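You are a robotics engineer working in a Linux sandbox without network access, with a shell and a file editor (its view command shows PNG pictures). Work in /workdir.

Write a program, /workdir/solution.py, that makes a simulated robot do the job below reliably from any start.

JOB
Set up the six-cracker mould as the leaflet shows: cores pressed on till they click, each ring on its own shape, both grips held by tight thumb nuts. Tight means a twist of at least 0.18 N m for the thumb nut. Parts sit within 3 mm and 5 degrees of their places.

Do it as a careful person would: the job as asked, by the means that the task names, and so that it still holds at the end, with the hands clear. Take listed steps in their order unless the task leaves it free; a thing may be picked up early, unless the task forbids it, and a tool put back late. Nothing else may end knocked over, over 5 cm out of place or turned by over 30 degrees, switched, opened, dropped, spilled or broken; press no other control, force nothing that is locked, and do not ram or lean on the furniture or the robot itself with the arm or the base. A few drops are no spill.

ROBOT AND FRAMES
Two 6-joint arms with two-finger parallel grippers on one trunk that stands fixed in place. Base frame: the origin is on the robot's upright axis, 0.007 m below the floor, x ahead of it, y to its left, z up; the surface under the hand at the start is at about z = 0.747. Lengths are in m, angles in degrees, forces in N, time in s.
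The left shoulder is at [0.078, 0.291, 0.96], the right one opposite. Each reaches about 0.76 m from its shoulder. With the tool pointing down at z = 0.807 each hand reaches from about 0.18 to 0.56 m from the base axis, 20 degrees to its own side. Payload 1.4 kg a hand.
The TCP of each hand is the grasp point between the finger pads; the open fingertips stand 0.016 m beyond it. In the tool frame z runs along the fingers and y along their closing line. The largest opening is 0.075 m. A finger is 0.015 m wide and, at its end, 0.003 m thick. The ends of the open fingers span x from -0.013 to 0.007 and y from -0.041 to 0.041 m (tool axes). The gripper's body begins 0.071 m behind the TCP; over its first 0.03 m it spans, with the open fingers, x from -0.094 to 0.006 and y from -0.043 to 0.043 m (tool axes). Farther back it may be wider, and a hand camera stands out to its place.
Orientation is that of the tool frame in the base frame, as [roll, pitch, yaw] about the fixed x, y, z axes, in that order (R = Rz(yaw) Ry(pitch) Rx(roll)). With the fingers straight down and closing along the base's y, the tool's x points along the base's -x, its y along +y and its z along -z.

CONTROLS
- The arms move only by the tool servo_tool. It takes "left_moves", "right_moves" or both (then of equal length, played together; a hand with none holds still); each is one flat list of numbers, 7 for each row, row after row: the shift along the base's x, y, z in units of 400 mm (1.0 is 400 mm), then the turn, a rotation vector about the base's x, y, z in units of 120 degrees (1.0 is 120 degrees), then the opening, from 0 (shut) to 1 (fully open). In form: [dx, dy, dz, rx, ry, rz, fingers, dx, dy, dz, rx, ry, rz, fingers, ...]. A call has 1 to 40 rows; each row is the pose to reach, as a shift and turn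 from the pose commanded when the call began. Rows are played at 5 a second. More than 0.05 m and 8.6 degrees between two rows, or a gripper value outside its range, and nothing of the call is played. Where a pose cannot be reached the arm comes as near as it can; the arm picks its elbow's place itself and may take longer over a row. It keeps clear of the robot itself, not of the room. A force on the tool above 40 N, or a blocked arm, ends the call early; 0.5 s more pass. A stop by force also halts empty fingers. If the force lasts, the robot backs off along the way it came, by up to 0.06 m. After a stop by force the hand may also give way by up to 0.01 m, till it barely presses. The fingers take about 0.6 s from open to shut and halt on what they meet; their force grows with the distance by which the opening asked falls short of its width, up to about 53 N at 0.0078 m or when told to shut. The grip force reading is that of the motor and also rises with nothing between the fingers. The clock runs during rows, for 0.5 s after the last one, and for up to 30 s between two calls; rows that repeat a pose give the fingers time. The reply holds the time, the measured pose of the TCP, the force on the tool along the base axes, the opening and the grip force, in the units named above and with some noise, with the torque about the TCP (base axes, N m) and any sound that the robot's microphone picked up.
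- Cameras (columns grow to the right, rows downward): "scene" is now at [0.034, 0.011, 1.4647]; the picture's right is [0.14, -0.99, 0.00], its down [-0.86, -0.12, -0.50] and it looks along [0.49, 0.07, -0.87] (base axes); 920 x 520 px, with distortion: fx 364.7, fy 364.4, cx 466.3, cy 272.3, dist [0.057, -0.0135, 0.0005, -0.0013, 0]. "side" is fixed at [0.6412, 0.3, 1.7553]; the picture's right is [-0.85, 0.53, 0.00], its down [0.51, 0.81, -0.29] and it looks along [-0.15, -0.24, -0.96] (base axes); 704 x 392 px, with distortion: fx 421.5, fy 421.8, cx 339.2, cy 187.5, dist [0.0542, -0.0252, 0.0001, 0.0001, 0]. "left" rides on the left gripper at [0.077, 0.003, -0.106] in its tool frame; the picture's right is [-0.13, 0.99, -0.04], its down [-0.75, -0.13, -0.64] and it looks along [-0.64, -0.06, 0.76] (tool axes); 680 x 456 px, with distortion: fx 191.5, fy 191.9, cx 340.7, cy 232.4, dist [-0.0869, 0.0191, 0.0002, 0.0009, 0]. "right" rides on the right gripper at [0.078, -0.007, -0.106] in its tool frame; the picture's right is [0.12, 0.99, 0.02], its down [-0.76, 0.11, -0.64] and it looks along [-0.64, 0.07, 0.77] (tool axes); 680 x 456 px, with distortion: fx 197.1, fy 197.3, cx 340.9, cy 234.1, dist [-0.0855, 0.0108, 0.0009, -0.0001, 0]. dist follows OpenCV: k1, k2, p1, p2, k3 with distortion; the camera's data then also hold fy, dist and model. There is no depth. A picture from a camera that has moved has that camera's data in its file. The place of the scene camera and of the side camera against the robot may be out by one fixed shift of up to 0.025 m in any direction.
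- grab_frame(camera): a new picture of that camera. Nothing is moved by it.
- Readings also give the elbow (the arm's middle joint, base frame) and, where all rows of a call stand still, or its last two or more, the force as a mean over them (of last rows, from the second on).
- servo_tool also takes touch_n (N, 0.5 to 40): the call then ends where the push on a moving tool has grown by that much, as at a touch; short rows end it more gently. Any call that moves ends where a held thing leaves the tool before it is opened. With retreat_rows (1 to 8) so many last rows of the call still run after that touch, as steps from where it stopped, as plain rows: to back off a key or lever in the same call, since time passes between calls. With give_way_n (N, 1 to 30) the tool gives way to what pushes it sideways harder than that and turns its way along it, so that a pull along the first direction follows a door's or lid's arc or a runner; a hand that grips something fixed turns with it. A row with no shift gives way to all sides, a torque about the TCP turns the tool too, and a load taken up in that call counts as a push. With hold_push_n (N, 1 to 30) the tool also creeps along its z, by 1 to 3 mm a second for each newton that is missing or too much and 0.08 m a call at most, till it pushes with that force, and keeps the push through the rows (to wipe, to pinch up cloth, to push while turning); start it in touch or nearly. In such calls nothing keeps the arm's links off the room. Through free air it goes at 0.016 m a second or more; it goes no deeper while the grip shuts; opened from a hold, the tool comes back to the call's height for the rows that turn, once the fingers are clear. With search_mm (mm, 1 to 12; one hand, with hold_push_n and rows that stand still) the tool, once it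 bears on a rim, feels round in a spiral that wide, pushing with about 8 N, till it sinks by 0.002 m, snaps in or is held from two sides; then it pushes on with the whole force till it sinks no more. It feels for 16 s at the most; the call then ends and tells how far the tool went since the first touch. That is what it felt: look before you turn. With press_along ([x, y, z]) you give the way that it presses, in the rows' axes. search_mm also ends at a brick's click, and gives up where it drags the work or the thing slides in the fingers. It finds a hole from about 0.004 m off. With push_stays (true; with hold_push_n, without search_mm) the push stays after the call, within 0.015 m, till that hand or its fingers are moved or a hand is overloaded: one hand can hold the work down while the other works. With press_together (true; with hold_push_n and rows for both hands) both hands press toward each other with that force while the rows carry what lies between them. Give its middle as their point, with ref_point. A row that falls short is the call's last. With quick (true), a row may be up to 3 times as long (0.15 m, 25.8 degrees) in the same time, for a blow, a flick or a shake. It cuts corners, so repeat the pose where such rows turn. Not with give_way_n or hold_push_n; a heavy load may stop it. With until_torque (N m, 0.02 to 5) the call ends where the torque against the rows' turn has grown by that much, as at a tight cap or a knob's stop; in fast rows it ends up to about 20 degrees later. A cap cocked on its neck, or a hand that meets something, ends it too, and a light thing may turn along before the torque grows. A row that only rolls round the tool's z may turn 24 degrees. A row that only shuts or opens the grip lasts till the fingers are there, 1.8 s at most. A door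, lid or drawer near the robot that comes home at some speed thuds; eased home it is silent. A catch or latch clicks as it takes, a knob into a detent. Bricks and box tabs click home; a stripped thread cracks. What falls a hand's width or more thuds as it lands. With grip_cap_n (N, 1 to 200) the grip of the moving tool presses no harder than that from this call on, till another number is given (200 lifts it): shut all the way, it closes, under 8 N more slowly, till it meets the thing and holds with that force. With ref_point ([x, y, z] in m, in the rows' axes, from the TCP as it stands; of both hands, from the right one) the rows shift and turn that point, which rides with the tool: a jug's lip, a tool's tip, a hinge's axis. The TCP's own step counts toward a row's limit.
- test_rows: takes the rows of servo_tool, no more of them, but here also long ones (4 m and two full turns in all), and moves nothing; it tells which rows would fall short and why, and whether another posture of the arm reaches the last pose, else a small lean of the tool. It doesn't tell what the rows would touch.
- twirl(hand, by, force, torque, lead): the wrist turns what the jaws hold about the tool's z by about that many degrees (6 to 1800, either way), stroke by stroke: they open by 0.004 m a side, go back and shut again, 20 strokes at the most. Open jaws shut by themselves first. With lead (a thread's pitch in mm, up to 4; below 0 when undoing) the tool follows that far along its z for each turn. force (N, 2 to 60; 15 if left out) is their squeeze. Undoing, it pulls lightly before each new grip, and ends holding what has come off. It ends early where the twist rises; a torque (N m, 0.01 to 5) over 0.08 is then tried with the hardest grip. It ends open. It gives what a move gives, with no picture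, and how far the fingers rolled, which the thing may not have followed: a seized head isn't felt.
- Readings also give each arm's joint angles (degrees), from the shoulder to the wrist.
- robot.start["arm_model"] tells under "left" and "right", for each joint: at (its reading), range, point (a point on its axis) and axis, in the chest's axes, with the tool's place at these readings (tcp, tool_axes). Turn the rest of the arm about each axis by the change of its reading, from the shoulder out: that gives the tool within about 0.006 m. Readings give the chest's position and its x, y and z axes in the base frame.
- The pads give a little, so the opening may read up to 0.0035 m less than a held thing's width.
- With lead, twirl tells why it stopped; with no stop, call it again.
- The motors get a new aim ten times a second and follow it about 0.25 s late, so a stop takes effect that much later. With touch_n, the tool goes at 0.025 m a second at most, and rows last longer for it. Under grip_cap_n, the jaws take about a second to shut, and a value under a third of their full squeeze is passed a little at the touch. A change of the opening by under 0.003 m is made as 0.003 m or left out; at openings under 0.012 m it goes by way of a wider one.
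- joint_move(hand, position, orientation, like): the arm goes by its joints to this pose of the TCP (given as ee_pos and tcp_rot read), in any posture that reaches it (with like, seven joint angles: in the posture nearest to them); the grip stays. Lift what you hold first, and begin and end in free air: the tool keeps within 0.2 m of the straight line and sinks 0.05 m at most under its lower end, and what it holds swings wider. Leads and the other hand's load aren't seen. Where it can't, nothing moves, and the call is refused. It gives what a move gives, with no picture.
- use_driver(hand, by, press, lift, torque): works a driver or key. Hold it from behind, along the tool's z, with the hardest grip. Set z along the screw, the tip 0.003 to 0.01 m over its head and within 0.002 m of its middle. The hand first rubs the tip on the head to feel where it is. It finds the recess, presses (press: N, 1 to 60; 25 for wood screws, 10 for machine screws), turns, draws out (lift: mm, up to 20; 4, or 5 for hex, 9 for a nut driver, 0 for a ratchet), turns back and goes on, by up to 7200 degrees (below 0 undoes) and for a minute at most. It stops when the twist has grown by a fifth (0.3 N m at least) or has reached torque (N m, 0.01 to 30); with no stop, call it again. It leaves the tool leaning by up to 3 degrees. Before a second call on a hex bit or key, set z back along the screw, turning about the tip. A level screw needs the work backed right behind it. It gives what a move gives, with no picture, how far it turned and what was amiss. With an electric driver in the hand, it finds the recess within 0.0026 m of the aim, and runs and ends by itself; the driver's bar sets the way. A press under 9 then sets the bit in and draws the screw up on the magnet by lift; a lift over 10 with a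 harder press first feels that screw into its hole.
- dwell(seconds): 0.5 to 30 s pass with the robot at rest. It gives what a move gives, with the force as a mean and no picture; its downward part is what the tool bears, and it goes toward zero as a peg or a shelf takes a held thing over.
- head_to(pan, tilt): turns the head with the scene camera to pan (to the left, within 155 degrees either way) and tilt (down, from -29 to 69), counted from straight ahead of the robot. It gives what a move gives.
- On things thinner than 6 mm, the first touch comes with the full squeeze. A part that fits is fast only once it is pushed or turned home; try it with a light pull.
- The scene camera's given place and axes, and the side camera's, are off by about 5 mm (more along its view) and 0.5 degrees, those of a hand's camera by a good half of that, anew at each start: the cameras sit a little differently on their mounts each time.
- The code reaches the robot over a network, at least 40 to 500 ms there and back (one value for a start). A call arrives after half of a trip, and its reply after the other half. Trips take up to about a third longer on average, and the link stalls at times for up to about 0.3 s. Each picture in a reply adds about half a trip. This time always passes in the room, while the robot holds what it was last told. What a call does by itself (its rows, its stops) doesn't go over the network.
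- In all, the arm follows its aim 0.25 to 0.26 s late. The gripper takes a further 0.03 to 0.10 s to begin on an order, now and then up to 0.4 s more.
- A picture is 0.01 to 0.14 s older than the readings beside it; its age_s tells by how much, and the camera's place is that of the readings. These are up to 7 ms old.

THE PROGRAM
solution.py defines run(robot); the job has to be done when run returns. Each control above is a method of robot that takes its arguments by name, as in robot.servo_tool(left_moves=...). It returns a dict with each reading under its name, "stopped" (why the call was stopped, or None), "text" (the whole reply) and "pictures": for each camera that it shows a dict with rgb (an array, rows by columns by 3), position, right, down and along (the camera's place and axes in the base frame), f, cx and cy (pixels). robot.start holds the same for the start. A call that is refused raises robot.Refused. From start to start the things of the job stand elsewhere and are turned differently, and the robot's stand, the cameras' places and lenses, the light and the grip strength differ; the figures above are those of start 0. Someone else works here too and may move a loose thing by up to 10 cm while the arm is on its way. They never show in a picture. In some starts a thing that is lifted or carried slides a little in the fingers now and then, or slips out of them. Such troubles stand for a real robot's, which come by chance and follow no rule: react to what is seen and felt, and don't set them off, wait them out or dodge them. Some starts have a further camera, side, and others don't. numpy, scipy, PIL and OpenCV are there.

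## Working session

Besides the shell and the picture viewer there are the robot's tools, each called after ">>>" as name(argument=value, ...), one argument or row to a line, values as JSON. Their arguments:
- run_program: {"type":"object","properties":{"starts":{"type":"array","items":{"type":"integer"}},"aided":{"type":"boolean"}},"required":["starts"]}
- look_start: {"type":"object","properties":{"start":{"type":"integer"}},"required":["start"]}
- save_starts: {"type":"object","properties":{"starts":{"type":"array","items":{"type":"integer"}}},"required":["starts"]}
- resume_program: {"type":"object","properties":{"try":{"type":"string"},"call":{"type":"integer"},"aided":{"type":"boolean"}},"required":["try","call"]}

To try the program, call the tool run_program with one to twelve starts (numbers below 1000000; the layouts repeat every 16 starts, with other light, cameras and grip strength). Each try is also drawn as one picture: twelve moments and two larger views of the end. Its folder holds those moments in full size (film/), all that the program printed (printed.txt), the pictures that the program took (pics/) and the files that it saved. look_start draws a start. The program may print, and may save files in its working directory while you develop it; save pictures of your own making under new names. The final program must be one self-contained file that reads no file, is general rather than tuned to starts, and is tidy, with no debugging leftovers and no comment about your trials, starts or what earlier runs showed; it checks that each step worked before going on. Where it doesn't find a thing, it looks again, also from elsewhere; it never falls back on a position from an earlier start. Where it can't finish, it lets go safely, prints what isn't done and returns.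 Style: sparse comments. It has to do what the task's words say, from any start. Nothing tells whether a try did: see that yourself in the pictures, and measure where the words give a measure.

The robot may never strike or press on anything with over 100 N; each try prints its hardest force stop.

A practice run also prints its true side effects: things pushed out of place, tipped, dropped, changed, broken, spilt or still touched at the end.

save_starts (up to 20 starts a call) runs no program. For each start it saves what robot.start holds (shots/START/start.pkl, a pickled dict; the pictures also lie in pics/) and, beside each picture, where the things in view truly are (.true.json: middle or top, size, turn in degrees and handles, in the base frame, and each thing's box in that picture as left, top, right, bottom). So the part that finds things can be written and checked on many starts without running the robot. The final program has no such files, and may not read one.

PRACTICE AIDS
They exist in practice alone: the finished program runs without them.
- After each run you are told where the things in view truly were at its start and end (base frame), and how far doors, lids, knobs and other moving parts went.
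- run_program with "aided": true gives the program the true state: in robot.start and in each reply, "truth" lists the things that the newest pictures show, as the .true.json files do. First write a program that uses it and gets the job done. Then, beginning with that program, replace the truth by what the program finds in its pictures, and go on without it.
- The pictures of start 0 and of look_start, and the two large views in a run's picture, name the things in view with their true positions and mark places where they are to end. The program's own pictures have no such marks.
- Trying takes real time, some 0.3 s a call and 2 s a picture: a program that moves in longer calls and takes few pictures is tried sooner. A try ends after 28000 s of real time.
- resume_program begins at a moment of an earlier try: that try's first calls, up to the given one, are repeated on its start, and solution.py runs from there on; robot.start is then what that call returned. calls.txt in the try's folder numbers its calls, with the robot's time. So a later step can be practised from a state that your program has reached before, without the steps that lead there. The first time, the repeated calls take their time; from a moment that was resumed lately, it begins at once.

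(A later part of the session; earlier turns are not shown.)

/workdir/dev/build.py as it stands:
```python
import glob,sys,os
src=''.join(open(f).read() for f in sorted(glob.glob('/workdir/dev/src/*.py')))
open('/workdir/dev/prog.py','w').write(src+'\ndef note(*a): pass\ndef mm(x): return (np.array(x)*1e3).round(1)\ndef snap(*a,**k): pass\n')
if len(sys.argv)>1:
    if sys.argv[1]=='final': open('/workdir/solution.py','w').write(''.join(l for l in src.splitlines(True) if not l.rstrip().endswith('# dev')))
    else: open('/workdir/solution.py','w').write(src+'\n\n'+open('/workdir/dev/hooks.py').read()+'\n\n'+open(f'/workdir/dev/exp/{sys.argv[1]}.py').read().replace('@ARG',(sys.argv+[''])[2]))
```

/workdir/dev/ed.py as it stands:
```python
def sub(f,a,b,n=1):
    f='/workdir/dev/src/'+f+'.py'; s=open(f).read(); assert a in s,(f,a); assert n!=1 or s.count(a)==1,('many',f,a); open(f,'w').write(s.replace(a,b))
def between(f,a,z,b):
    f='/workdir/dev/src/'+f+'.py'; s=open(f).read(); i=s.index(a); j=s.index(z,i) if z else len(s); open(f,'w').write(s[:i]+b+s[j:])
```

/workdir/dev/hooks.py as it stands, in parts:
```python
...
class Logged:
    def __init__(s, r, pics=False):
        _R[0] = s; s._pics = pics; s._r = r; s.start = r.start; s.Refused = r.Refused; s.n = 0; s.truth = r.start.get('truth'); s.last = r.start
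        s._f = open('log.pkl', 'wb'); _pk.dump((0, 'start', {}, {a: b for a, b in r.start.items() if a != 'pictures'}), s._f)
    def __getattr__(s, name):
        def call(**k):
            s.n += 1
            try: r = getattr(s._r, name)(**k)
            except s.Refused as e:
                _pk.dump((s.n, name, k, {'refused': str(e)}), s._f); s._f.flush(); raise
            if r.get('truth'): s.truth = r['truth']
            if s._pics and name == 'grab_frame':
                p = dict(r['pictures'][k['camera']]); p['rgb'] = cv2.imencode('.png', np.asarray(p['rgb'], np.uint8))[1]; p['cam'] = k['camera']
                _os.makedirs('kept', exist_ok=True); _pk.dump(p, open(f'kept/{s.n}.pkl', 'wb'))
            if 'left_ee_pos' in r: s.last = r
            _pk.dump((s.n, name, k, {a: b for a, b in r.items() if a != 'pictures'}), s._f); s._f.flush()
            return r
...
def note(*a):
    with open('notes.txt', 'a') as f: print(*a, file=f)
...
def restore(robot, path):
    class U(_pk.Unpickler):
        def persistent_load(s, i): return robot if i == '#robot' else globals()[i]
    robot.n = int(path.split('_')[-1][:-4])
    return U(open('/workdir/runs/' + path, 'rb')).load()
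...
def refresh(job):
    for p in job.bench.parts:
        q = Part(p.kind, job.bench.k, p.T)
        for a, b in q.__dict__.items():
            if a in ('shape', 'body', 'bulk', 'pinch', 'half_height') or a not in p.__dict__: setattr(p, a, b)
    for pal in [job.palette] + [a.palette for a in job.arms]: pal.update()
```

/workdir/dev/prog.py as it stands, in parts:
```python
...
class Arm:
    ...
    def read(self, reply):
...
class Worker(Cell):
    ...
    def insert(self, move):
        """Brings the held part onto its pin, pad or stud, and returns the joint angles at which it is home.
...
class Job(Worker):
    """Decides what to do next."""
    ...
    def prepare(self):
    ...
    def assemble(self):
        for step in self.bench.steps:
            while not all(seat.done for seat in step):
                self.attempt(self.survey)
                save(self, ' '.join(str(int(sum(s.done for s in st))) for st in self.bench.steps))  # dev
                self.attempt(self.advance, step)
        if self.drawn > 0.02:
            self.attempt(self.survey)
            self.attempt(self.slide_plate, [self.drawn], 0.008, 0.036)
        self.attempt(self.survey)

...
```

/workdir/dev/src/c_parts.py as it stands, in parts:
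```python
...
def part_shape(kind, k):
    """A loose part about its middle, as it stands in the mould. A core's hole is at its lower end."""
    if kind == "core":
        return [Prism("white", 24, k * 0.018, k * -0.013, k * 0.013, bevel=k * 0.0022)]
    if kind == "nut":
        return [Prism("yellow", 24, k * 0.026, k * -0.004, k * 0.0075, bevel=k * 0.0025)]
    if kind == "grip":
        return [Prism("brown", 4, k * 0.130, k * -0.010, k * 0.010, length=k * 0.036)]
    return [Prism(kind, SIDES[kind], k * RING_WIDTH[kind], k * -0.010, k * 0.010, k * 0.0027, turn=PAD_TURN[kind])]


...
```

View /workdir/dev/t.png

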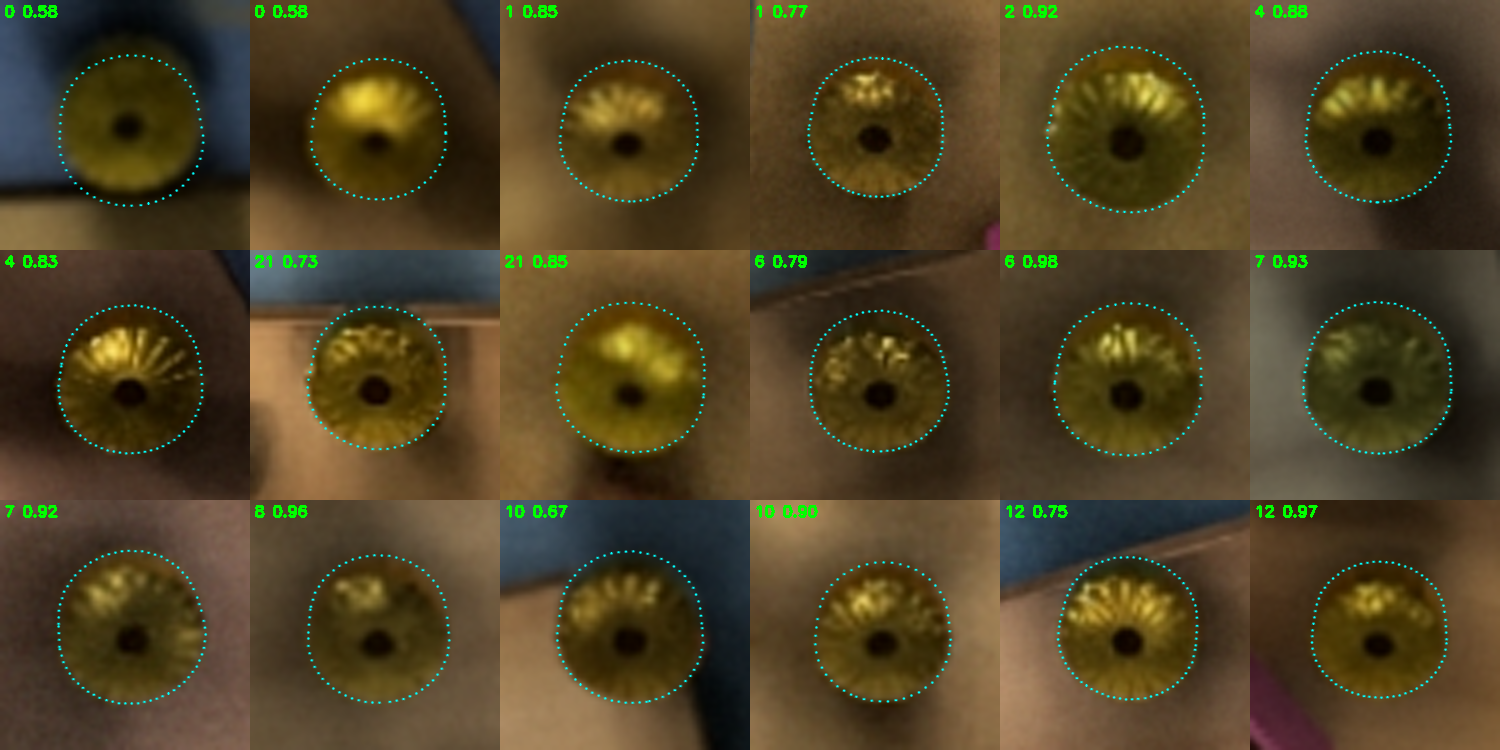

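```bash
cd /workdir && sed -i 's/k \* 0.026, k \* -0.004, k \* 0.0075, bevel=k \* 0.0025/k * 0.026, k * -0.003, k * 0.0075, bevel=k * 0.0025/' dev/src/c_parts.py && cat > dev/exp/full.py <<'EOF'
MAX_TROUBLES = 8
def run(robot):
    robot = Logged(robot, pics=True); t0 = _time.time(); start = int(_os.getcwd().split('start')[-1]); arg = """@ARG"""
    opt = eval(arg) if arg.startswith('{') else {'state': arg} if arg else {}
    robot.limit = opt.get('limit', 1e9); globals()['MAX_TROUBLES'] = opt.get('troubles', 8)
    try:
        if 'state' in opt: job = restore(robot, opt['state']); job.troubles = 0; refresh(job)
        else: job = Job(robot); job.prepare()
        job.skip = opt.get(start, 0)
        job.assemble()
    except Exception: note(_tb.format_exc()); print(_tb.format_exc()[-300:])
    note('END calls', robot.n, 't', robot.last.get('t'), 'real %.0f cpu %.0f' % (_time.time() - t0, _time.process_time()), 'not done:', [str(s) for s in job.bench.seats if not s.done])
EOF
cat > /tmp/e.py <<'EOF'
import sys; sys.path.insert(0,'/workdir/dev')
from ed import *
sub('j_job','''        for step in self.bench.steps:
''','''        for step in self.bench.steps:
            if self.bench.steps.index(step) < self.skip: continue  # dev
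''')
s=open('/workdir/dev/hooks.py').read()
s=s.replace("            s.n += 1\n","            if _time.time() - s._t0 > s.limit: raise RuntimeError('time limit')\n            s.n += 1\n").replace("_R[0] = s; ","_R[0] = s; s._t0 = _time.time(); s.limit = 1e9; ")
open('/workdir/dev/hooks.py','w').write(s)
EOF
python3 /tmp/e.py; python3 dev/build.py full "{'limit':1500,16:1,18:1,20:2,29:2,19:1,21:2}"
```

```text
(no output)
```

>>> run_program(
  starts=[0,13,16,18,20,29,19,21],
  aided=true,
)

```text
start 0: the program ran to its end; ended at 994 s after 642 calls; force stops 0; side effects: none; picture: runs/029_start0/film.png
truly, at the start (base frame, m): round ring middle [0.702, 0.274, 0.761], turned -53.0 degrees; six-sided ring middle [0.529, 0.263, 0.765], turned -44.0 degrees; square ring middle [0.452, 0.314, 0.765], turned -28.0 degrees; round ring middle [0.447, -0.223, 0.765], turned -37.0 degrees; six-sided ring middle [0.354, -0.178, 0.765], turned 37.0 degrees; square ring middle [0.57, -0.22, 0.765], turned -106.0 degrees; wooden grip middle [0.429, 0.158, 0.765], turned 63.0 degrees; wooden grip middle [0.37, -0.025, 0.765], turned 86.0 degrees; mould core middle [0.393, 0.211, 0.764], turned 46.0 degrees; mould core middle [0.292, 0.14, 0.755], turned -129.0 degrees; mould core middle [0.332, 0.107, 0.768], turned 144.0 degrees; mould core middle [0.322, 0.064, 0.764], turned 60.0 degrees; mould core middle [0.316, -0.01, 0.764], turned 74.0 degrees; mould core middle [0.319, -0.083, 0.764], turned -97.0 degrees; thumb nut middle [0.322, 0.266, 0.754], turned -180.0 degrees; thumb nut middle [0.277, -0.143, 0.763], turned 152.0 degrees
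truly, at the end (base frame, m): round ring middle [0.513, 0.11, 0.781], turned -89.0 degrees; six-sided ring middle [0.573, 0.021, 0.781], turned -42.0 degrees; square ring middle [0.588, 0.095, 0.781], turned -12.0 degrees; round ring middle [0.558, -0.052, 0.781], turned -22.0 degrees; six-sided ring middle [0.497, 0.037, 0.781], turned 78.0 degrees; square ring middle [0.482, -0.037, 0.781], turned -12.0 degrees; wooden grip middle [0.506, -0.109, 0.781], turned -11.0 degrees; wooden grip middle [0.563, 0.167, 0.781], turned 168.0 degrees; mould core middle [0.557, -0.052, 0.79], turned 170.0 degrees; mould core middle [0.482, -0.037, 0.79], turned 144.0 degrees; mould core middle [0.497, 0.037, 0.79], turned 122.0 degrees; mould core middle [0.513, 0.11, 0.79], turned 65.0 degrees; mould core middle [0.588, 0.094, 0.79], turned -141.0 degrees; mould core middle [0.573, 0.021, 0.79], turned -137.0 degrees; thumb nut middle [0.563, 0.166, 0.802], turned -131.0 degrees; thumb nut middle [0.277, -0.143, 0.763], turned 152.0 degrees
trying again: a core is not where it was seen
solution.py", line 670, in servo
    reply = arms[0].robot.servo_tool(**moves, **options)
  File "solution.py", line 2005, in call
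    if _time.time() - s._t0 > s.limit: raise RuntimeError('time limit')
                                       ^^^^^^^^^^^^^^^^^^^^^^^^^^^^^^^^
RuntimeError: time limit

start 13: the program ran to its end; ended at 1004 s after 537 calls; force stops 0; side effects: gm grip1 is still touched; picture: runs/029_start13/film.png
truly, at the start (base frame, m): round ring middle [0.697, -0.03, 0.762], turned -116.0 degrees; six-sided ring middle [0.565, -0.003, 0.765], turned -139.0 degrees; square ring middle [0.509, -0.493, 0.765], turned 164.0 degrees; round ring middle [0.45, -0.021, 0.765], turned 164.0 degrees; six-sided ring middle [0.407, -0.451, 0.765], turned 161.0 degrees; square ring middle [0.613, -0.535, 0.765], turned -32.0 degrees; wooden grip middle [0.438, -0.173, 0.765], turned -88.0 degrees; wooden grip middle [0.415, -0.333, 0.765], turned 86.0 degrees; mould core middle [0.372, -0.127, 0.764], turned -30.0 degrees; mould core middle [0.3, -0.17, 0.755], turned 177.0 degrees; mould core middle [0.352, -0.249, 0.769], turned -17.0 degrees; mould core middle [0.36, -0.292, 0.764], turned -12.0 degrees; mould core middle [0.328, -0.315, 0.769], turned -10.0 degrees; mould core middle [0.325, -0.427, 0.764], turned -46.0 degrees; thumb nut middle [0.374, -0.044, 0.763], turned 67.0 degrees; thumb nut middle [0.34, -0.454, 0.763], turned -7.0 degrees
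truly, at the end (base frame, m): round ring middle [0.591, -0.35, 0.782], turned -134.0 degrees; six-sided ring middle [0.515, -0.262, 0.782], turned -155.0 degrees; square ring middle [0.508, -0.342, 0.782], turned 175.0 degrees; round ring middle [0.523, -0.181, 0.782], turned 130.0 degrees; six-sided ring middle [0.599, -0.27, 0.782], turned -156.0 degrees; square ring middle [0.606, -0.189, 0.782], turned -5.0 degrees; wooden grip middle [0.438, -0.173, 0.765], turned -88.0 degrees; wooden grip middle [0.541, -0.418, 0.814], turned 175.0 degrees; mould core middle [0.599, -0.27, 0.793], turned 95.0 degrees; mould core middle [0.591, -0.35, 0.793], turned 27.0 degrees; mould core middle [0.523, -0.181, 0.793], turned -5.0 degrees; mould core middle [0.516, -0.262, 0.793], turned 111.0 degrees; mould core middle [0.508, -0.343, 0.793], turned -21.0 degrees; mould core middle [0.606, -0.189, 0.793], turned 133.0 degrees; thumb nut middle [0.374, -0.044, 0.763], turned 67.0 degrees; thumb nut middle [0.336, -0.485, 0.763], turned 33.0 degrees
trying again: there is no room to take a core
trying again: there is no room to take a core
solution.py", line 670, in servo
    reply = arms[0].robot.servo_tool(**moves, **options)
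  File "solution.py", line 2005, in call
    if _time.time() - s._t0 > s.limit: raise RuntimeError('time limit')
                                       ^^^^^^^^^^^^^^^^^^^^^^^^^^^^^^^^
RuntimeError: time limit

start 16: the program ran to its end; ended at 705 s after 460 calls; force stops 0; side effects: gm nut0 is still touched; picture: runs/029_start16/film.png
truly, at the start (base frame, m): round ring middle [0.702, 0.274, 0.761], turned -53.0 degrees; six-sided ring middle [0.529, 0.263, 0.765], turned -44.0 degrees; square ring middle [0.452, 0.314, 0.765], turned -28.0 degrees; round ring middle [0.447, -0.223, 0.765], turned -37.0 degrees; six-sided ring middle [0.354, -0.178, 0.765], turned 37.0 degrees; square ring middle [0.57, -0.22, 0.765], turned -106.0 degrees; wooden grip middle [0.429, 0.158, 0.765], turned 63.0 degrees; wooden grip middle [0.37, -0.025, 0.765], turned 86.0 degrees; mould core middle [0.393, 0.211, 0.764], turned 46.0 degrees; mould core middle [0.292, 0.14, 0.755], turned -129.0 degrees; mould core middle [0.332, 0.107, 0.768], turned 144.0 degrees; mould core middle [0.322, 0.064, 0.764], turned 60.0 degrees; mould core middle [0.316, -0.01, 0.764], turned 74.0 degrees; mould core middle [0.319, -0.083, 0.764], turned -97.0 degrees; thumb nut middle [0.322, 0.266, 0.754], turned -180.0 degrees; thumb nut middle [0.277, -0.143, 0.763], turned 152.0 degrees
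truly, at the end (base frame, m): round ring middle [0.512, 0.111, 0.781], turned -76.0 degrees; six-sided ring middle [0.573, 0.021, 0.781], turned -42.0 degrees; square ring middle [0.588, 0.095, 0.781], turned -12.0 degrees; round ring middle [0.557, -0.052, 0.781], turned -25.0 degrees; six-sided ring middle [0.497, 0.037, 0.781], turned 78.0 degrees; square ring middle [0.482, -0.037, 0.781], turned -12.0 degrees; wooden grip middle [0.506, -0.109, 0.781], turned -12.0 degrees; wooden grip middle [0.564, 0.166, 0.781], turned 168.0 degrees; mould core middle [0.394, 0.213, 0.764], turned 53.0 degrees; mould core middle [0.292, 0.14, 0.755], turned -129.0 degrees; mould core middle [0.332, 0.107, 0.768], turned 144.0 degrees; mould core middle [0.323, 0.065, 0.764], turned 51.0 degrees; mould core middle [0.317, -0.008, 0.764], turned 61.0 degrees; mould core middle [0.319, -0.085, 0.764], turned -82.0 degrees; thumb nut middle [0.563, 0.167, 0.799], turned 178.0 degrees; thumb nut middle [0.277, -0.143, 0.763], turned 152.0 degrees
trying again: a yellow is not where it was seen
trying again: the near left yellow ring does not go on
solution.py", line 670, in servo
    reply = arms[0].robot.servo_tool(**moves, **options)
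  File "solution.py", line 2005, in call
    if _time.time() - s._t0 > s.limit: raise RuntimeError('time limit')
                                       ^^^^^^^^^^^^^^^^^^^^^^^^^^^^^^^^
RuntimeError: time limit

start 18: the program ran to its end; ended at 640 s after 334 calls; force stops 0; side effects: none; picture: runs/029_start18/film.png
truly, at the start (base frame, m): round ring middle [0.391, 0.653, 0.756], turned 146.0 degrees; six-sided ring middle [0.308, 0.602, 0.756], turned 85.0 degrees; square ring middle [0.206, 0.571, 0.756], turned 160.0 degrees; round ring middle [0.611, 0.198, 0.756], turned -159.0 degrees; six-sided ring middle [0.503, 0.168, 0.756], turned -169.0 degrees; square ring middle [0.69, 0.289, 0.756], turned -59.0 degrees; wooden grip middle [0.324, 0.396, 0.756], turned 127.0 degrees; wooden grip middle [0.412, 0.259, 0.756], turned 133.0 degrees; mould core middle [0.204, 0.385, 0.755], turned -61.0 degrees; mould core middle [0.247, 0.347, 0.755], turned 6.0 degrees; mould core middle [0.306, 0.316, 0.755], turned 67.0 degrees; mould core middle [0.312, 0.291, 0.759], turned -175.0 degrees; mould core middle [0.338, 0.25, 0.755], turned 17.0 degrees; mould core middle [0.369, 0.208, 0.755], turned 121.0 degrees; thumb nut middle [0.167, 0.471, 0.753], turned 28.0 degrees; thumb nut middle [0.463, 0.092, 0.753], turned -82.0 degrees
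truly, at the end (base frame, m): round ring middle [0.561, 0.393, 0.773], turned 77.0 degrees; six-sided ring middle [0.511, 0.457, 0.773], turned 128.0 degrees; square ring middle [0.206, 0.571, 0.756], turned 160.0 degrees; round ring middle [0.394, 0.47, 0.773], turned -127.0 degrees; six-sided ring middle [0.445, 0.405, 0.773], turned -112.0 degrees; square ring middle [0.46, 0.522, 0.773], turned -52.0 degrees; wooden grip middle [0.324, 0.396, 0.756], turned 127.0 degrees; wooden grip middle [0.412, 0.259, 0.756], turned 133.0 degrees; mould core middle [0.206, 0.384, 0.755], turned -37.0 degrees; mould core middle [0.248, 0.345, 0.755], turned -44.0 degrees; mould core middle [0.307, 0.318, 0.755], turned 58.0 degrees; mould core middle [0.312, 0.291, 0.759], turned -175.0 degrees; mould core middle [0.339, 0.251, 0.755], turned 28.0 degrees; mould core middle [0.369, 0.21, 0.755], turned 101.0 degrees; thumb nut middle [0.167, 0.471, 0.753], turned 28.0 degrees; thumb nut middle [0.463, 0.092, 0.753], turned -82.0 degrees
trying again: a yellow is not where it was seen
trying again: the hand does not get to a grip
trying again: the hand does not get to a grip
trying again: the hand does not get to a grip
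trying again: the hand does not get to a grip
trying again: the hand does not get to a grip
trying again: the hand does not get to a grip
trying again: the hand does not get to a grip
trying again: the hand does not get to a grip
   if self.deliver(other, []):
       ~~~~~~~~~~~~^^^^^^^^^^^
  File "solution.py", line 1912, in deliver
    self.take(move)
    ~~~~~~~~~^^^^^^
  File "solution.py", line 1618, in take
    raise Trouble(f"the hand does not get to a {part.kind}")
<run_path>.Trouble: the hand does not get to a grip

start 20: the program ran to its end; ended at 683 s after 356 calls; force stops 0; side effects: gm nut1 is still touched; picture: runs/029_start20/film.png
truly, at the start (base frame, m): round ring middle [0.467, 0.299, 0.767], turned -84.0 degrees; six-sided ring middle [0.548, 0.28, 0.767], turned -96.0 degrees; square ring middle [0.615, 0.246, 0.767], turned 77.0 degrees; round ring middle [0.439, -0.221, 0.764], turned -111.0 degrees; six-sided ring middle [0.381, -0.139, 0.767], turned -138.0 degrees; square ring middle [0.589, -0.201, 0.765], turned -151.0 degrees; wooden grip middle [0.405, 0.166, 0.767], turned 43.0 degrees; wooden grip middle [0.387, -0.026, 0.767], turned -105.0 degrees; mould core middle [0.347, 0.277, 0.765], turned -12.0 degrees; mould core middle [0.291, 0.192, 0.756], turned 122.0 degrees; mould core middle [0.347, 0.109, 0.765], turned 48.0 degrees; mould core middle [0.341, 0.06, 0.765], turned 150.0 degrees; mould core middle [0.331, 0.036, 0.77], turned -178.0 degrees; mould core middle [0.323, -0.055, 0.765], turned 61.0 degrees; thumb nut middle [0.39, 0.327, 0.764], turned -62.0 degrees; thumb nut middle [0.283, -0.089, 0.764], turned -142.0 degrees
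truly, at the end (base frame, m): round ring middle [0.467, 0.3, 0.767], turned -84.0 degrees; six-sided ring middle [0.548, 0.281, 0.767], turned -96.0 degrees; square ring middle [0.615, 0.247, 0.767], turned 77.0 degrees; round ring middle [0.439, -0.222, 0.764], turned -112.0 degrees; six-sided ring middle [0.381, -0.138, 0.767], turned -138.0 degrees; square ring middle [0.59, -0.201, 0.765], turned -152.0 degrees; wooden grip middle [0.505, -0.087, 0.782], turned -11.0 degrees; wooden grip middle [0.562, 0.196, 0.782], turned -11.0 degrees; mould core middle [0.347, 0.277, 0.766], turned -12.0 degrees; mould core middle [0.291, 0.192, 0.756], turned 122.0 degrees; mould core middle [0.347, 0.109, 0.766], turned 48.0 degrees; mould core middle [0.341, 0.061, 0.766], turned 150.0 degrees; mould core middle [0.331, 0.036, 0.77], turned -178.0 degrees; mould core middle [0.323, -0.055, 0.766], turned 61.0 degrees; thumb nut middle [0.562, 0.196, 0.8], turned -86.0 degrees; thumb nut middle [0.505, -0.087, 0.802], turned -14.0 degrees
solution.py", line 670, in servo
    reply = arms[0].robot.servo_tool(**moves, **options)
  File "solution.py", line 2005, in call
    if _time.time() - s._t0 > s.limit: raise RuntimeError('time limit')
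                                       ^^^^^^^^^^^^^^^^^^^^^^^^^^^^^^^^
RuntimeError: time limit

start 29: the program ran to its end; ended at 374 s after 237 calls; force stops 0; side effects: none; picture: runs/029_start29/film.png
truly, at the start (base frame, m): round ring middle [0.697, -0.031, 0.762], turned -116.0 degrees; six-sided ring middle [0.565, -0.003, 0.765], turned -139.0 degrees; square ring middle [0.509, -0.493, 0.765], turned 164.0 degrees; round ring middle [0.45, -0.021, 0.765], turned 164.0 degrees; six-sided ring middle [0.407, -0.451, 0.765], turned 161.0 degrees; square ring middle [0.613, -0.535, 0.765], turned -32.0 degrees; wooden grip middle [0.438, -0.173, 0.765], turned -88.0 degrees; wooden grip middle [0.415, -0.333, 0.765], turned 86.0 degrees; mould core middle [0.372, -0.127, 0.764], turned -30.0 degrees; mould core middle [0.3, -0.17, 0.755], turned 177.0 degrees; mould core middle [0.352, -0.249, 0.769], turned -17.0 degrees; mould core middle [0.36, -0.292, 0.764], turned -12.0 degrees; mould core middle [0.328, -0.315, 0.769], turned -10.0 degrees; mould core middle [0.325, -0.427, 0.764], turned -46.0 degrees; thumb nut middle [0.374, -0.044, 0.763], turned 67.0 degrees; thumb nut middle [0.34, -0.454, 0.763], turned -7.0 degrees
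truly, at the end (base frame, m): round ring middle [0.697, -0.031, 0.762], turned -116.0 degrees; six-sided ring middle [0.566, -0.003, 0.765], turned -139.0 degrees; square ring middle [0.509, -0.493, 0.765], turned 164.0 degrees; round ring middle [0.45, -0.021, 0.765], turned 164.0 degrees; six-sided ring middle [0.408, -0.451, 0.765], turned 161.0 degrees; square ring middle [0.613, -0.535, 0.765], turned -32.0 degrees; wooden grip middle [0.571, -0.115, 0.782], turned 175.0 degrees; wooden grip middle [0.543, -0.416, 0.782], turned 175.0 degrees; mould core middle [0.372, -0.127, 0.764], turned -30.0 degrees; mould core middle [0.3, -0.17, 0.755], turned 177.0 degrees; mould core middle [0.352, -0.249, 0.769], turned -17.0 degrees; mould core middle [0.36, -0.292, 0.764], turned -12.0 degrees; mould core middle [0.328, -0.315, 0.769], turned -10.0 degrees; mould core middle [0.325, -0.427, 0.764], turned -46.0 degrees; thumb nut middle [0.374, -0.044, 0.763], turned 67.0 degrees; thumb nut middle [0.571, -0.114, 0.806], turned 67.0 degrees
trying again: the left grip does not go on
trying again: a pose is out of reach
trying again: a pose is out of reach
trying again: a pose is out of reach
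trying again: a pose is out of reach
trying again: a pose is out of reach
trying again: a pose is out of reach
trying again: a pose is out of reach
trying again: a pose is out of reach
^^^^^^^^^^^^^^^
  File "solution.py", line 793, in land
    way = np.clip(self.descent(self.solve(T)) / (2 * self.lag), -1, 1)
                               ~~~~~~~~~~^^^
  File "solution.py", line 746, in solve
    raise Trouble("a pose is out of reach")
<run_path>.Trouble: a pose is out of reach

start 19: the program ran to its end; ended at 695 s after 393 calls; force stops 0; side effects: gm nut1 is still touched; picture: runs/029_start19/film.png
truly, at the start (base frame, m): round ring middle [0.686, -0.18, 0.761], turned -130.0 degrees; six-sided ring middle [0.602, 0.283, 0.761], turned -54.0 degrees; square ring middle [0.511, 0.299, 0.761], turned 112.0 degrees; round ring middle [0.451, 0.261, 0.761], turned 2.0 degrees; six-sided ring middle [0.504, -0.207, 0.761], turned 128.0 degrees; square ring middle [0.574, -0.175, 0.761], turned -71.0 degrees; wooden grip middle [0.434, 0.117, 0.761], turned 76.0 degrees; wooden grip middle [0.469, -0.027, 0.761], turned 94.0 degrees; mould core middle [0.367, 0.211, 0.76], turned -32.0 degrees; mould core middle [0.318, 0.152, 0.751], turned 113.0 degrees; mould core middle [0.365, 0.048, 0.764], turned -99.0 degrees; mould core middle [0.378, 0.014, 0.764], turned -105.0 degrees; mould core middle [0.383, -0.1, 0.76], turned -16.0 degrees; mould core middle [0.407, -0.144, 0.76], turned 12.0 degrees; thumb nut middle [0.389, 0.255, 0.759], turned 93.0 degrees; thumb nut middle [0.43, -0.159, 0.759], turned -57.0 degrees
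truly, at the end (base frame, m): round ring middle [0.645, -0.007, 0.776], turned -123.0 degrees; six-sided ring middle [0.635, 0.065, 0.776], turned -82.0 degrees; square ring middle [0.625, 0.136, 0.776], turned 98.0 degrees; round ring middle [0.552, 0.126, 0.776], turned -14.0 degrees; six-sided ring middle [0.562, 0.054, 0.776], turned 97.0 degrees; square ring middle [0.572, -0.017, 0.776], turned -82.0 degrees; wooden grip middle [0.616, -0.075, 0.776], turned 8.0 degrees; wooden grip middle [0.581, 0.193, 0.776], turned -173.0 degrees; mould core middle [0.369, 0.212, 0.76], turned 1.0 degrees; mould core middle [0.318, 0.152, 0.751], turned 113.0 degrees; mould core middle [0.365, 0.048, 0.764], turned -99.0 degrees; mould core middle [0.378, 0.014, 0.764], turned -105.0 degrees; mould core middle [0.384, -0.099, 0.76], turned 26.0 degrees; mould core middle [0.407, -0.146, 0.76], turned -74.0 degrees; thumb nut middle [0.58, 0.193, 0.792], turned 174.0 degrees; thumb nut middle [0.619, -0.074, 0.802], turned -21.0 degrees
trying again: the fingers did not close on a green
solution.py", line 670, in servo
    reply = arms[0].robot.servo_tool(**moves, **options)
  File "solution.py", line 2005, in call
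    if _time.time() - s._t0 > s.limit: raise RuntimeError('time limit')
                                       ^^^^^^^^^^^^^^^^^^^^^^^^^^^^^^^^
RuntimeError: time limit

start 21: the program ran to its end; ended at 431 s after 244 calls; force stops 0; side effects: none; picture: runs/029_start21/film.png
truly, at the start (base frame, m): round ring middle [0.749, 0.284, 0.761], turned 88.0 degrees; six-sided ring middle [0.627, 0.28, 0.761], turned 144.0 degrees; square ring middle [0.534, 0.273, 0.761], turned 117.0 degrees; round ring middle [0.654, -0.209, 0.761], turned 178.0 degrees; six-sided ring middle [0.559, -0.214, 0.761], turned 175.0 degrees; square ring middle [0.758, -0.208, 0.761], turned 137.0 degrees; wooden grip middle [0.537, 0.156, 0.761], turned -121.0 degrees; wooden grip middle [0.537, -0.034, 0.761], turned 89.0 degrees; mould core middle [0.461, 0.25, 0.76], turned 13.0 degrees; mould core middle [0.447, 0.185, 0.76], turned -25.0 degrees; mould core middle [0.452, 0.1, 0.764], turned 116.0 degrees; mould core middle [0.447, 0.033, 0.764], turned -163.0 degrees; mould core middle [0.458, -0.01, 0.76], turned -20.0 degrees; mould core middle [0.478, -0.064, 0.76], turned -78.0 degrees; thumb nut middle [0.435, 0.29, 0.759], turned 170.0 degrees; thumb nut middle [0.493, -0.108, 0.759], turned -33.0 degrees
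truly, at the end (base frame, m): round ring middle [0.749, 0.284, 0.761], turned 88.0 degrees; six-sided ring middle [0.627, 0.28, 0.761], turned 144.0 degrees; square ring middle [0.534, 0.273, 0.761], turned 117.0 degrees; round ring middle [0.654, -0.209, 0.761], turned 178.0 degrees; six-sided ring middle [0.559, -0.214, 0.761], turned 175.0 degrees; square ring middle [0.758, -0.208, 0.761], turned 137.0 degrees; wooden grip middle [0.692, 0.201, 0.778], turned 180.0 degrees; wooden grip middle [0.537, -0.034, 0.761], turned 89.0 degrees; mould core middle [0.461, 0.252, 0.761], turned 79.0 degrees; mould core middle [0.574, -0.143, 0.764], turned 129.0 degrees; mould core middle [0.463, -0.214, 0.761], turned -148.0 degrees; mould core middle [0.535, -0.153, 0.764], turned 150.0 degrees; mould core middle [0.456, -0.171, 0.764], turned 121.0 degrees; mould core middle [0.502, -0.201, 0.764], turned 101.0 degrees; thumb nut middle [0.435, 0.29, 0.759], turned 170.0 degrees; thumb nut middle [0.484, -0.152, 0.759], turned -56.0 degrees
trying again: there is no room to take the plate
trying again: there is no room to take the plate
trying again: there is no room to take the plate
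trying again: there is no room to take the plate
trying again: there is no room to take the plate
trying again: there is no room to take the plate
trying again: there is no room to take the plate
trying again: there is no room to take the plate
trying again: there is no room to take the plate
   self.slide_plate([-bench.draw - 0.022, -bench.draw], 0.005, 0.006)
    ~~~~~~~~~~~~~~~~^^^^^^^^^^^^^^^^^^^^^^^^^^^^^^^^^^^^^^^^^^^^^^^^^^
  File "solution.py", line 1816, in slide_plate
    raise Trouble("there is no room to take the plate")
<run_path>.Trouble: there is no room to take the plate
```

```bash
cd /workdir
for s in 0 13; do echo == $s; grep -E "MOVE|peck|press|confirm|TROUBLE|set down|twists|tighten|^k " runs/029_start$s/notes.txt | sed -E 's/ aimed.*drift/ dr/; s/  +/ /g; s/ motor.*//' | cut -c1-135; done
```

```text
== 0
k 0.966 draw 0.000
MOVE 63 core [284.7 138.2 761.9] tilt 90 cost 2.6 ('right', 45, 49, 'None', [350.4, 153.9, 779.2], -195, 35)
 set down [ 0.4 -0.7 4.1] tilt 10
MOVE 85 core [355.9 151.1 770.2] tilt 0 cost 0.0 ('left', 20, -23, 'near right core', [475.2, -39.6, 802.3], -41, 20)
 peck 98 core [ 1.1 -0.2 0.2] dr [0. 0.]
 press 13 ['heard: snap'] [4.6, -3.7, 12.1] [-0.1 0.3 -4.1]
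 confirm near right core [-0.1 -0.1 0.8] tilt 0.4 merit 0.49
MOVE 111 core [325.5 103.3 770.7] tilt 0 cost 0.0 ('right', 20, 50, 'near middle core', [490.7, 31.9, 802.3], 33, 20)
 peck 125 core [0.4 0. 0.9] dr [0. 0.]
 press 13 [] [-5.3, -4.3, 12.4] [-1.1 -0.2 -2.9]
 press 20 ['heard: snap'] [-3.1, -1.8, 16.9] [-1.4 -1.6 -6. ]
 confirm near middle core [0. 0. 0.7] tilt 0.3 merit 0.50
MOVE 141 core [391.2 64.5 767.7] tilt 90 cost 2.1 ('right', 55, 0, 'None', [337.7, 92.6, 779.2], -210, 35)
 set down [1.4 0.4 3.1] tilt 1
MOVE 164 core [346.7 87.7 771.2] tilt 0 cost 0.0 ('left', 20, -33, 'near left core', [506.1, 107.4, 802.3], -26, 20)
 peck 177 core [-0.4 -0.1 1.8] dr [0. 0.]
 press 13 [] [3.4, -1.5, 12.6] [-1.7 -0.4 -0.4]
 press 20 ['heard: snap'] [-2.5, 0.3, 18.3] [-3.3 0.3 -3.2]
 confirm near left core [ 0. -0.1 0.8] tilt 0.3 merit 0.54
MOVE 193 core [386.5 211.2 765.2] tilt 90 cost 6.8 ('left', 0, -37, 'None', [391.1, 244.1, 774.3], 90, 0)
 set down [ 0. 0.9 -0. ] tilt 91
MOVE 213 core [391.4 241.8 765.6] tilt 90 cost 2.0 ('left', 45, -89, 'None', [350.5, 149.5, 778.7], -149, 39)
 set down [0.1 1.4 3.9] tilt 3
MOVE 231 core [357.4 156.5 771. ] tilt 0 cost 0.0 ('right', 25, 51, 'far right core', [550.1, -58.1, 802.1], 33, 25)
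 peck 245 core [ 0.9 -0.1 0.6] dr [0. 0.]
 press 13 [] [0.9, 1.1, 12.5] [-0.5 -0.2 -2.8]
 press 20 ['heard: snap'] [2.3, 0.8, 17.2] [-1.4 -1.4 -6. ]
 confirm far right core [0. 0. 0.6] tilt 0.5 merit 0.55
MOVE 261 core [309. -12. 769.] tilt 90 cost 2.6 ('left', 40, -32, 'None', [350.5, 149.5, 778.7], -149, 39)
TROUBLE 265 a core is not where it was seen ['advance', 'deliver', 'take', 'locate']
MOVE 279 core [310. -12.3 768.7] tilt 90 cost 3.5 ('left', 35, -27, 'None', [350.6, 149.5, 778.7], -149, 39)
 set down [-1.1 1.3 -2.4] tilt 15
MOVE 297 core [352.4 155.2 771.4] tilt 0 cost 0.1 ('left', 25, -10, 'far left core', [581.1, 91.7, 802.1], -26, 25)
 peck 313 core [ 0.1 -0.8 7.7] dr [0. 0.]
 peck 316 core [-0.1 -0.2 1.1] dr [ 0. -0.3]
 press 13 ['heard: snap'] [4.7, -2.1, 13.1] [-1.5 0.2 -3.6]
 confirm far left core [-0. -0.2 0.2] tilt 0.6 merit 0.68
MOVE 331 core [313.5 -89. 770.8] tilt 90 cost 6.8 ('right', 15, 6, 'None', [420.2, -155.7, 775.1], 0, 15)
 set down [-0.4 -0.4 0.5] tilt 90
MOVE 350 core [ 422.9 -158. 765.6] tilt 90 cost 2.3 ('left', 45, 0, 'None', [350.6, 149.6, 778.7], -149, 39)
 set down [-1. 2.6 -0.6] tilt 5
MOVE 372 core [357.2 157.2 771. ] tilt 0 cost 0.2 ('left', 30, -68, 'far middle core', [565.0, 18.4, 801.9], -26, 29)
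 peck 388 core [ 1.3 -0.1 0.6] dr [0. 0.]
 press 13 [] [1.2, -1.7, 11.9] [-0.6 0.7 -3.8]
 press 20 [] [0.0, 0.4, 18.5] [-3.4 -0.1 -6.2]
 press 26 ['heard: snap'] [5.0, -2.5, 23.2] [ -4.8 1.6 -10.6]
 confirm far middle core [ 0. -0.1 0.2] tilt 0.7 merit 0.69
MOVE 399 pink [ 349.6 -183.4 767.3] tilt 0 cost 0.0 ('right', 20, 5, 'near middle pink ring', [491.0, 31.5, 793.6], 48, 20)
 peck 412 pink [-0.7 0.3 -0.4] dr [0. 0.]
 confirm near middle pink ring [-0.3 0.1 -0.7] tilt 1.0 merit 0.64
MOVE 419 yellow [ 438.5 -227.7 767.3] tilt 0 cost 0.0 ('right', 20, 13, 'far right yellow ring', [550.5, -57.7, 793.6], 33, 20)
 peck 435 yellow [ 1.5 0.1 -2.1] dr [0. 0.]
 confirm far right yellow ring [ 0.3 0.1 -0.8] tilt 1.7 merit 0.40
MOVE 442 green [447.9 311.2 767.3] tilt 0 cost 0.1 ('left', 25, -28, 'far left green ring', [580.8, 91.3, 793.4], -11, 24)
 peck 455 green [-0.4 0.3 -1. ] dr [0. 0.]
 confirm far left green ring [ 0. -0.1 -1. ] tilt 1.0 merit 0.55
MOVE 462 pink [525.4 259.8 767.3] tilt 0 cost 0.2 ('left', 30, -16, 'far middle pink ring', [565.0, 17.7, 793.2], -11, 30)
 peck 475 pink [ 0.2 0.3 -0.9] dr [0. 0.]
 confirm far middle pink ring [ 0. 0.3 -0.6] tilt 0.9 merit 0.53
MOVE 482 green [ 564.2 -225. 767.4] tilt 2 cost 0.1 ('right', 20, -15, 'near right green ring', [476.5, -42.5, 793.6], 78, 19)
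 peck 495 green [-0.9 1. -0.4] dr [0. 0.]
 confirm near right green ring [-0.5 -0.1 -0.9] tilt 0.6 merit 0.61
MOVE 502 yellow [704.1 273.3 758.5] tilt 10 cost 1.8 ('left', 50, -14, 'near left yellow ring', [503.7, 110.4, 791.6], -41, 50)
 peck 515 yellow [3.2 0.6 4.5] dr [0. 0.]
 peck 518 yellow [1.4 1.9 4.2] dr [1.3 0.2]
 peck 521 yellow [-0.7 0.5 2.8] dr [1.8 1. ]
 peck 524 yellow [ 0.2 -0.5 2.6] dr [1.6 1.2]
 peck 527 yellow [-2.1 0.2 2.7] dr [1.2 1. ]
 peck 530 yellow [-0.4 -0.1 2.4] dr [0.8 1.1]
 peck 533 yellow [ 1.8 -0.1 1.6] dr [0.6 1. ]
 confirm near left yellow ring [0.5 0.4 0.2] tilt 0.5 merit 0.36
MOVE 540 grip [422.7 154.3 767.3] tilt 0 cost 0.2 ('right', 30, 62, 'right grip', [497.8, -112.1, 793.2], -12, 30)
 peck 553 grip [ 0.2 -0.1 -0.1] dr [0. 0.]
 confirm right grip [ 0.1 0.2 -0.7] tilt 0.1 merit 0.82
MOVE 560 grip [363. -28.5 767.3] tilt 0 cost 0.1 ('left', 20, -93, 'left grip', [557.6, 163.0, 793.6], -11, 20)
 peck 573 grip [-0.9 -0.3 18.9] dr [0. 0.]
 peck 576 grip [-0.9 0.7 18.8] dr [-0.3 -0.1]
 peck 579 grip [-0.9 -0.5 18.8] dr [-0.7 0.2]
 peck 582 grip [ 2.6 0.9 29.1] dr [-1.1 -0.1]
 peck 585 grip [-0.8 -0.1 18.8] dr [-0.4 0.3]
 peck 588 grip [-0.8 -0.4 18.8] dr [-0.3 0.2]
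 peck 591 grip [-0.9 1.1 18.8] dr [-0.7 0.1]
 peck 594 grip [-0.7 0.6 -0.4] dr [-1.8 0.5]
 confirm left grip [-0.2 0.2 -1.2] tilt 0.3 merit 0.81
MOVE 601 nut [317.6 260.4 756.2] tilt 0 cost 0.3 ('left', 15, -10, 'left nut', [558.2, 162.9, 815.7], -11, 15)
 peck 614 nut [0.8 2.2 6.9] dr [0. 0.]
 peck 617 nut [-1.3 0.5 5.9] dr [ 0.3 -0.5]
 peck 620 nut [-0.6 -0.2 5.8] dr [-0.2 -0.3]
 peck 623 nut [ 1.1 -0.3 0.6] dr [-0.5 -0.4]
 confirm left nut [ 0. -0.3 1.5] tilt 0.9 merit 0.56
tighten left nut left 10.0 [ 62. -92.]
 return self.tighten(seat) if seat.kind == "nut" else self.press_again(seat)
 File "solution.py", line 1775, in tighten
== 13
k 1.044 draw 0.000
MOVE 64 core [ 290.1 -172.3 761.3] tilt 90 cost 2.6 ('right', -30, 87, 'None', [352.9, -182.5, 781.3], -45, 50)
 set down [-1. -0.4 1.7] tilt 10
MOVE 83 core [ 353.5 -187. 772.5] tilt 0 cost 0.0 ('right', 20, 23, 'far right core', [580.6, -351.1, 806.2], -5, 20)
 peck 99 core [-0.8 -0.6 9.3] dr [0. 0.]
 peck 102 core [ 0.5 -0.2 0.9] dr [-0.3 -0.3]
 press 13 [] [1.3, -0.1, 10.7] [-1.2 -0.4 -3.1]
 press 20 ['heard: snap'] [2.3, -0.6, 19.1] [-2.4 0.5 -6. ]
 confirm far right core [ 0.1 -0.2 0.7] tilt 0.2 merit 0.74
MOVE 116 core [ 316. -316.3 773.8] tilt 0 cost 0.2 ('right', 10, 0, 'near right core', [498.8, -343.8, 806.4], -5, 9)
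 peck 129 core [ 1.4 -0.4 12.4] dr [0. 0.]
 peck 132 core [ 0.9 -0.2 0.2] dr [ 0.6 -0.2]
 press 13 ['heard: snap'] [-1.2, -0.1, 12.1] [ 1.1 -1.9 -2.3]
 confirm near right core [ 0.1 -0. 0.5] tilt 0.3 merit 0.53
MOVE 145 core [ 340.6 -248.6 773.6] tilt 0 cost 0.1 ('right', 15, 5, 'near left core', [512.7, -181.8, 806.3], 9, 15)
 peck 158 core [-0.3 0.1 1.6] dr [0. 0.]
 press 13 [] [-1.0, 0.7, 12.6] [-0.9 -1.6 -1.4]
 press 20 ['heard: snap'] [1.8, 1.0, 19.6] [-1.5 -0. -3.6]
 confirm near left core [ 0.1 -0. 0.3] tilt 0.3 merit 0.63
MOVE 172 core [ 313.5 -429.7 769.1] tilt 90 cost 9.8 ('right', 0, -135, 'None', [352.2, -233.2, 776.2], -255, 0)
TROUBLE 174 there is no room to take a core ['advance', 'deliver', 'take', 'regrasp']
MOVE 183 core [ 347.9 -355.7 769.2] tilt 90 cost 2.0 ('right', 45, -91, 'None', [342.1, -324.1, 780.8], -255, 39)
 set down [-0.9 -0.8 -0.9] tilt 5
MOVE 201 core [ 342.5 -333.1 772.1] tilt 0 cost 0.1 ('right', 15, -11, 'near middle core', [505.4, -262.9, 806.3], 9, 15)
 peck 214 core [-1.3 -0. 3.1] dr [0. 0.]
 press 13 [] [-1.6, 0.2, 13.2] [-2.3 0.7 0.2]
 press 20 ['heard: snap'] [-3.2, -0.7, 17.5] [-2.8 1.2 -2.2]
 confirm near middle core [ 0.1 -0.1 0.2] tilt 0.4 merit 0.54
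MOVE 228 core [ 361.6 -124. 769.7] tilt 90 cost 2.3 ('right', 45, 60, 'None', [357.6, -119.7, 780.8], -210, 39)
 set down [-1.1 -0.5 -1.2] tilt 6
MOVE 249 core [ 360.2 -124.1 773.4] tilt 0 cost 0.0 ('right', 20, 27, 'far middle core', [588.0, -270.5, 806.2], 9, 20)
 peck 262 core [ 0.3 -0. 1.2] dr [0. 0.]
 press 13 [] [-3.8, -0.6, 10.5] [-1.2 -1.5 -2.2]
 press 20 [] [1.8, 0.8, 18.7] [-2.2 -1.9 -4.2]
 press 26 ['heard: snap'] [1.1, 0.4, 23.7] [-4.8 -1.2 -8.8]
 confirm far middle core [ 0.1 -0.1 0.6] tilt 0.3 merit 0.62
MOVE 277 core [ 313.8 -429.8 769.3] tilt 90 cost 10.4 ('right', -20, 44, 'None', [339.3, -381.3, 775.8], -90, 19)
TROUBLE 279 there is no room to take a core ['advance', 'deliver', 'take', 'regrasp']
MOVE 288 core [ 313.5 -429.4 769.6] tilt 90 cost inf False
MOVE 288 nut [ 330.5 -458.3 766.6] tilt 0 cost 1.9 ('right', 20, -45, 'None', [327.3, -489.1, 777.1], 0, 20)
 set down [-1.2 0.8 0.2] tilt 0
MOVE 312 core [ 313.7 -429.7 769.6] tilt 90 cost 2.1 ('right', 50, 44, 'None', [352.7, -182.2, 780.8], -225, 40)
 set down [-1.9 -1. -1.8] tilt 1
MOVE 330 core [ 356.2 -191.1 773.5] tilt 0 cost 0.1 ('right', 25, -13, 'far left core', [594.6, -188.9, 806.0], -5, 24)
 peck 346 core [ 1.7 -0.1 -0. ] dr [0. 0.]
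 press 13 [] [0.0, -0.1, 10.9] [-0.4 -0.6 -3.8]
 press 20 ['heard: snap'] [2.3, 0.4, 17.2] [-1.4 -1.4 -6.9]
 confirm far left core [ 0.1 -0.1 0.1] tilt 0.8 merit 0.68
MOVE 356 pink [ 397.6 -451.5 769.2] tilt 0 cost 0.0 ('right', 20, -49, 'far middle pink ring', [588.0, -270.1, 796.8], -5, 20)
 peck 369 pink [ 0.2 0. -1.3] dr [0. 0.]
 confirm far middle pink ring [ 0.1 -0. -0.8] tilt 0.6 merit 0.62
MOVE 376 yellow [440.1 -22.4 769.2] tilt 0 cost 0.0 ('right', 20, 37, 'near left yellow ring', [512.2, -182.1, 796.8], 9, 20)
 peck 389 yellow [ 1.2 0.1 -0. ] dr [0. 0.]
 confirm near left yellow ring [ 0.3 0.1 -1.6] tilt 0.3 merit 0.49
MOVE 396 green [ 499.6 -496.1 769.2] tilt 0 cost 0.0 ('right', 20, -19, 'near right green ring', [497.5, -343.8, 796.8], -5, 20)
 peck 409 green [ 0.1 0.1 -0.6] dr [0. 0.]
 confirm near right green ring [-0.2 0.1 -1.5] tilt 0.4 merit 0.77
MOVE 416 pink [555.6 -4.1 769.2] tilt 0 cost 0.2 ('right', 30, 11, 'near middle pink ring', [503.1, -262.5, 796.3], -5, 30)
 peck 429 pink [-0.8 -0.4 0.6] dr [0. 0.]
 confirm near middle pink ring [-0.1 -0.5 -0.9] tilt 0.4 merit 0.64
MOVE 436 green [ 604.1 -537.1 769.7] tilt 1 cost 0.5 ('right', 40, -31, 'far left green ring', [592.4, -189.1, 795.7], -5, 40)
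 peck 449 green [-1.1 -0.2 1.3] dr [0. 0.]
 confirm far left green ring [-0.2 -0.2 -0.1] tilt 0.5 merit 0.67
MOVE 456 yellow [693.2 -31.1 760.1] tilt 11 cost inf False
MOVE 467 yellow [619. -48.5 769.2] tilt 0 cost 0.3 ('right', 35, 24, 'far right yellow ring', [578.2, -352.3, 796.0], 9, 35)
 peck 480 yellow [ 1.4 -0.7 4.3] dr [0. 0.]
 peck 483 yellow [ 0.6 -0.8 5.3] dr [ 0.6 -0.3]
 peck 486 yellow [ 1. -0.6 4.6] dr [ 0.8 -0.6]
 peck 489 yellow [ 0.9 -0.4 4.8] dr [ 1.2 -0.9]
 peck 492 yellow [-1. -1.1 6.1] dr [ 1.2 -1. ]
 peck 495 yellow [ 0.7 -0.3 4.9] dr [ 1.2 -1.5]
 peck 498 yellow [2.1 0.3 2. ] dr [ 1.4 -1.6]
 confirm far right yellow ring [ 0.4 0.3 -0.2] tilt 0.5 merit 0.58
MOVE 505 grip [ 404.5 -333.5 769.2] tilt 0 cost 0.3 ('right', 20, -94, 'right grip', [532.1, -418.4, 796.8], -5, 20)
 peck 518 grip [ 0.1 -0.4 20. ] dr [0. 0.]
 peck 521 grip [-0.8 0.4 31.6] dr [ 0. -0.2]
 peck 524 grip [ 0.1 -0. 20.1] dr [-0.3 -0. ]
 peck 527 grip [ 0. 0.7 20. ] dr [-0.3 -0. ]
 peck 530 grip [-0. -0.4 20. ] dr [-0.6 0.2]
 peck 533 grip [ 0. 0.1 20. ] dr [-0.2 0.1]
 peck 536 grip [ 0. -0.1 20. ] dr [-0.2 0.1]
```

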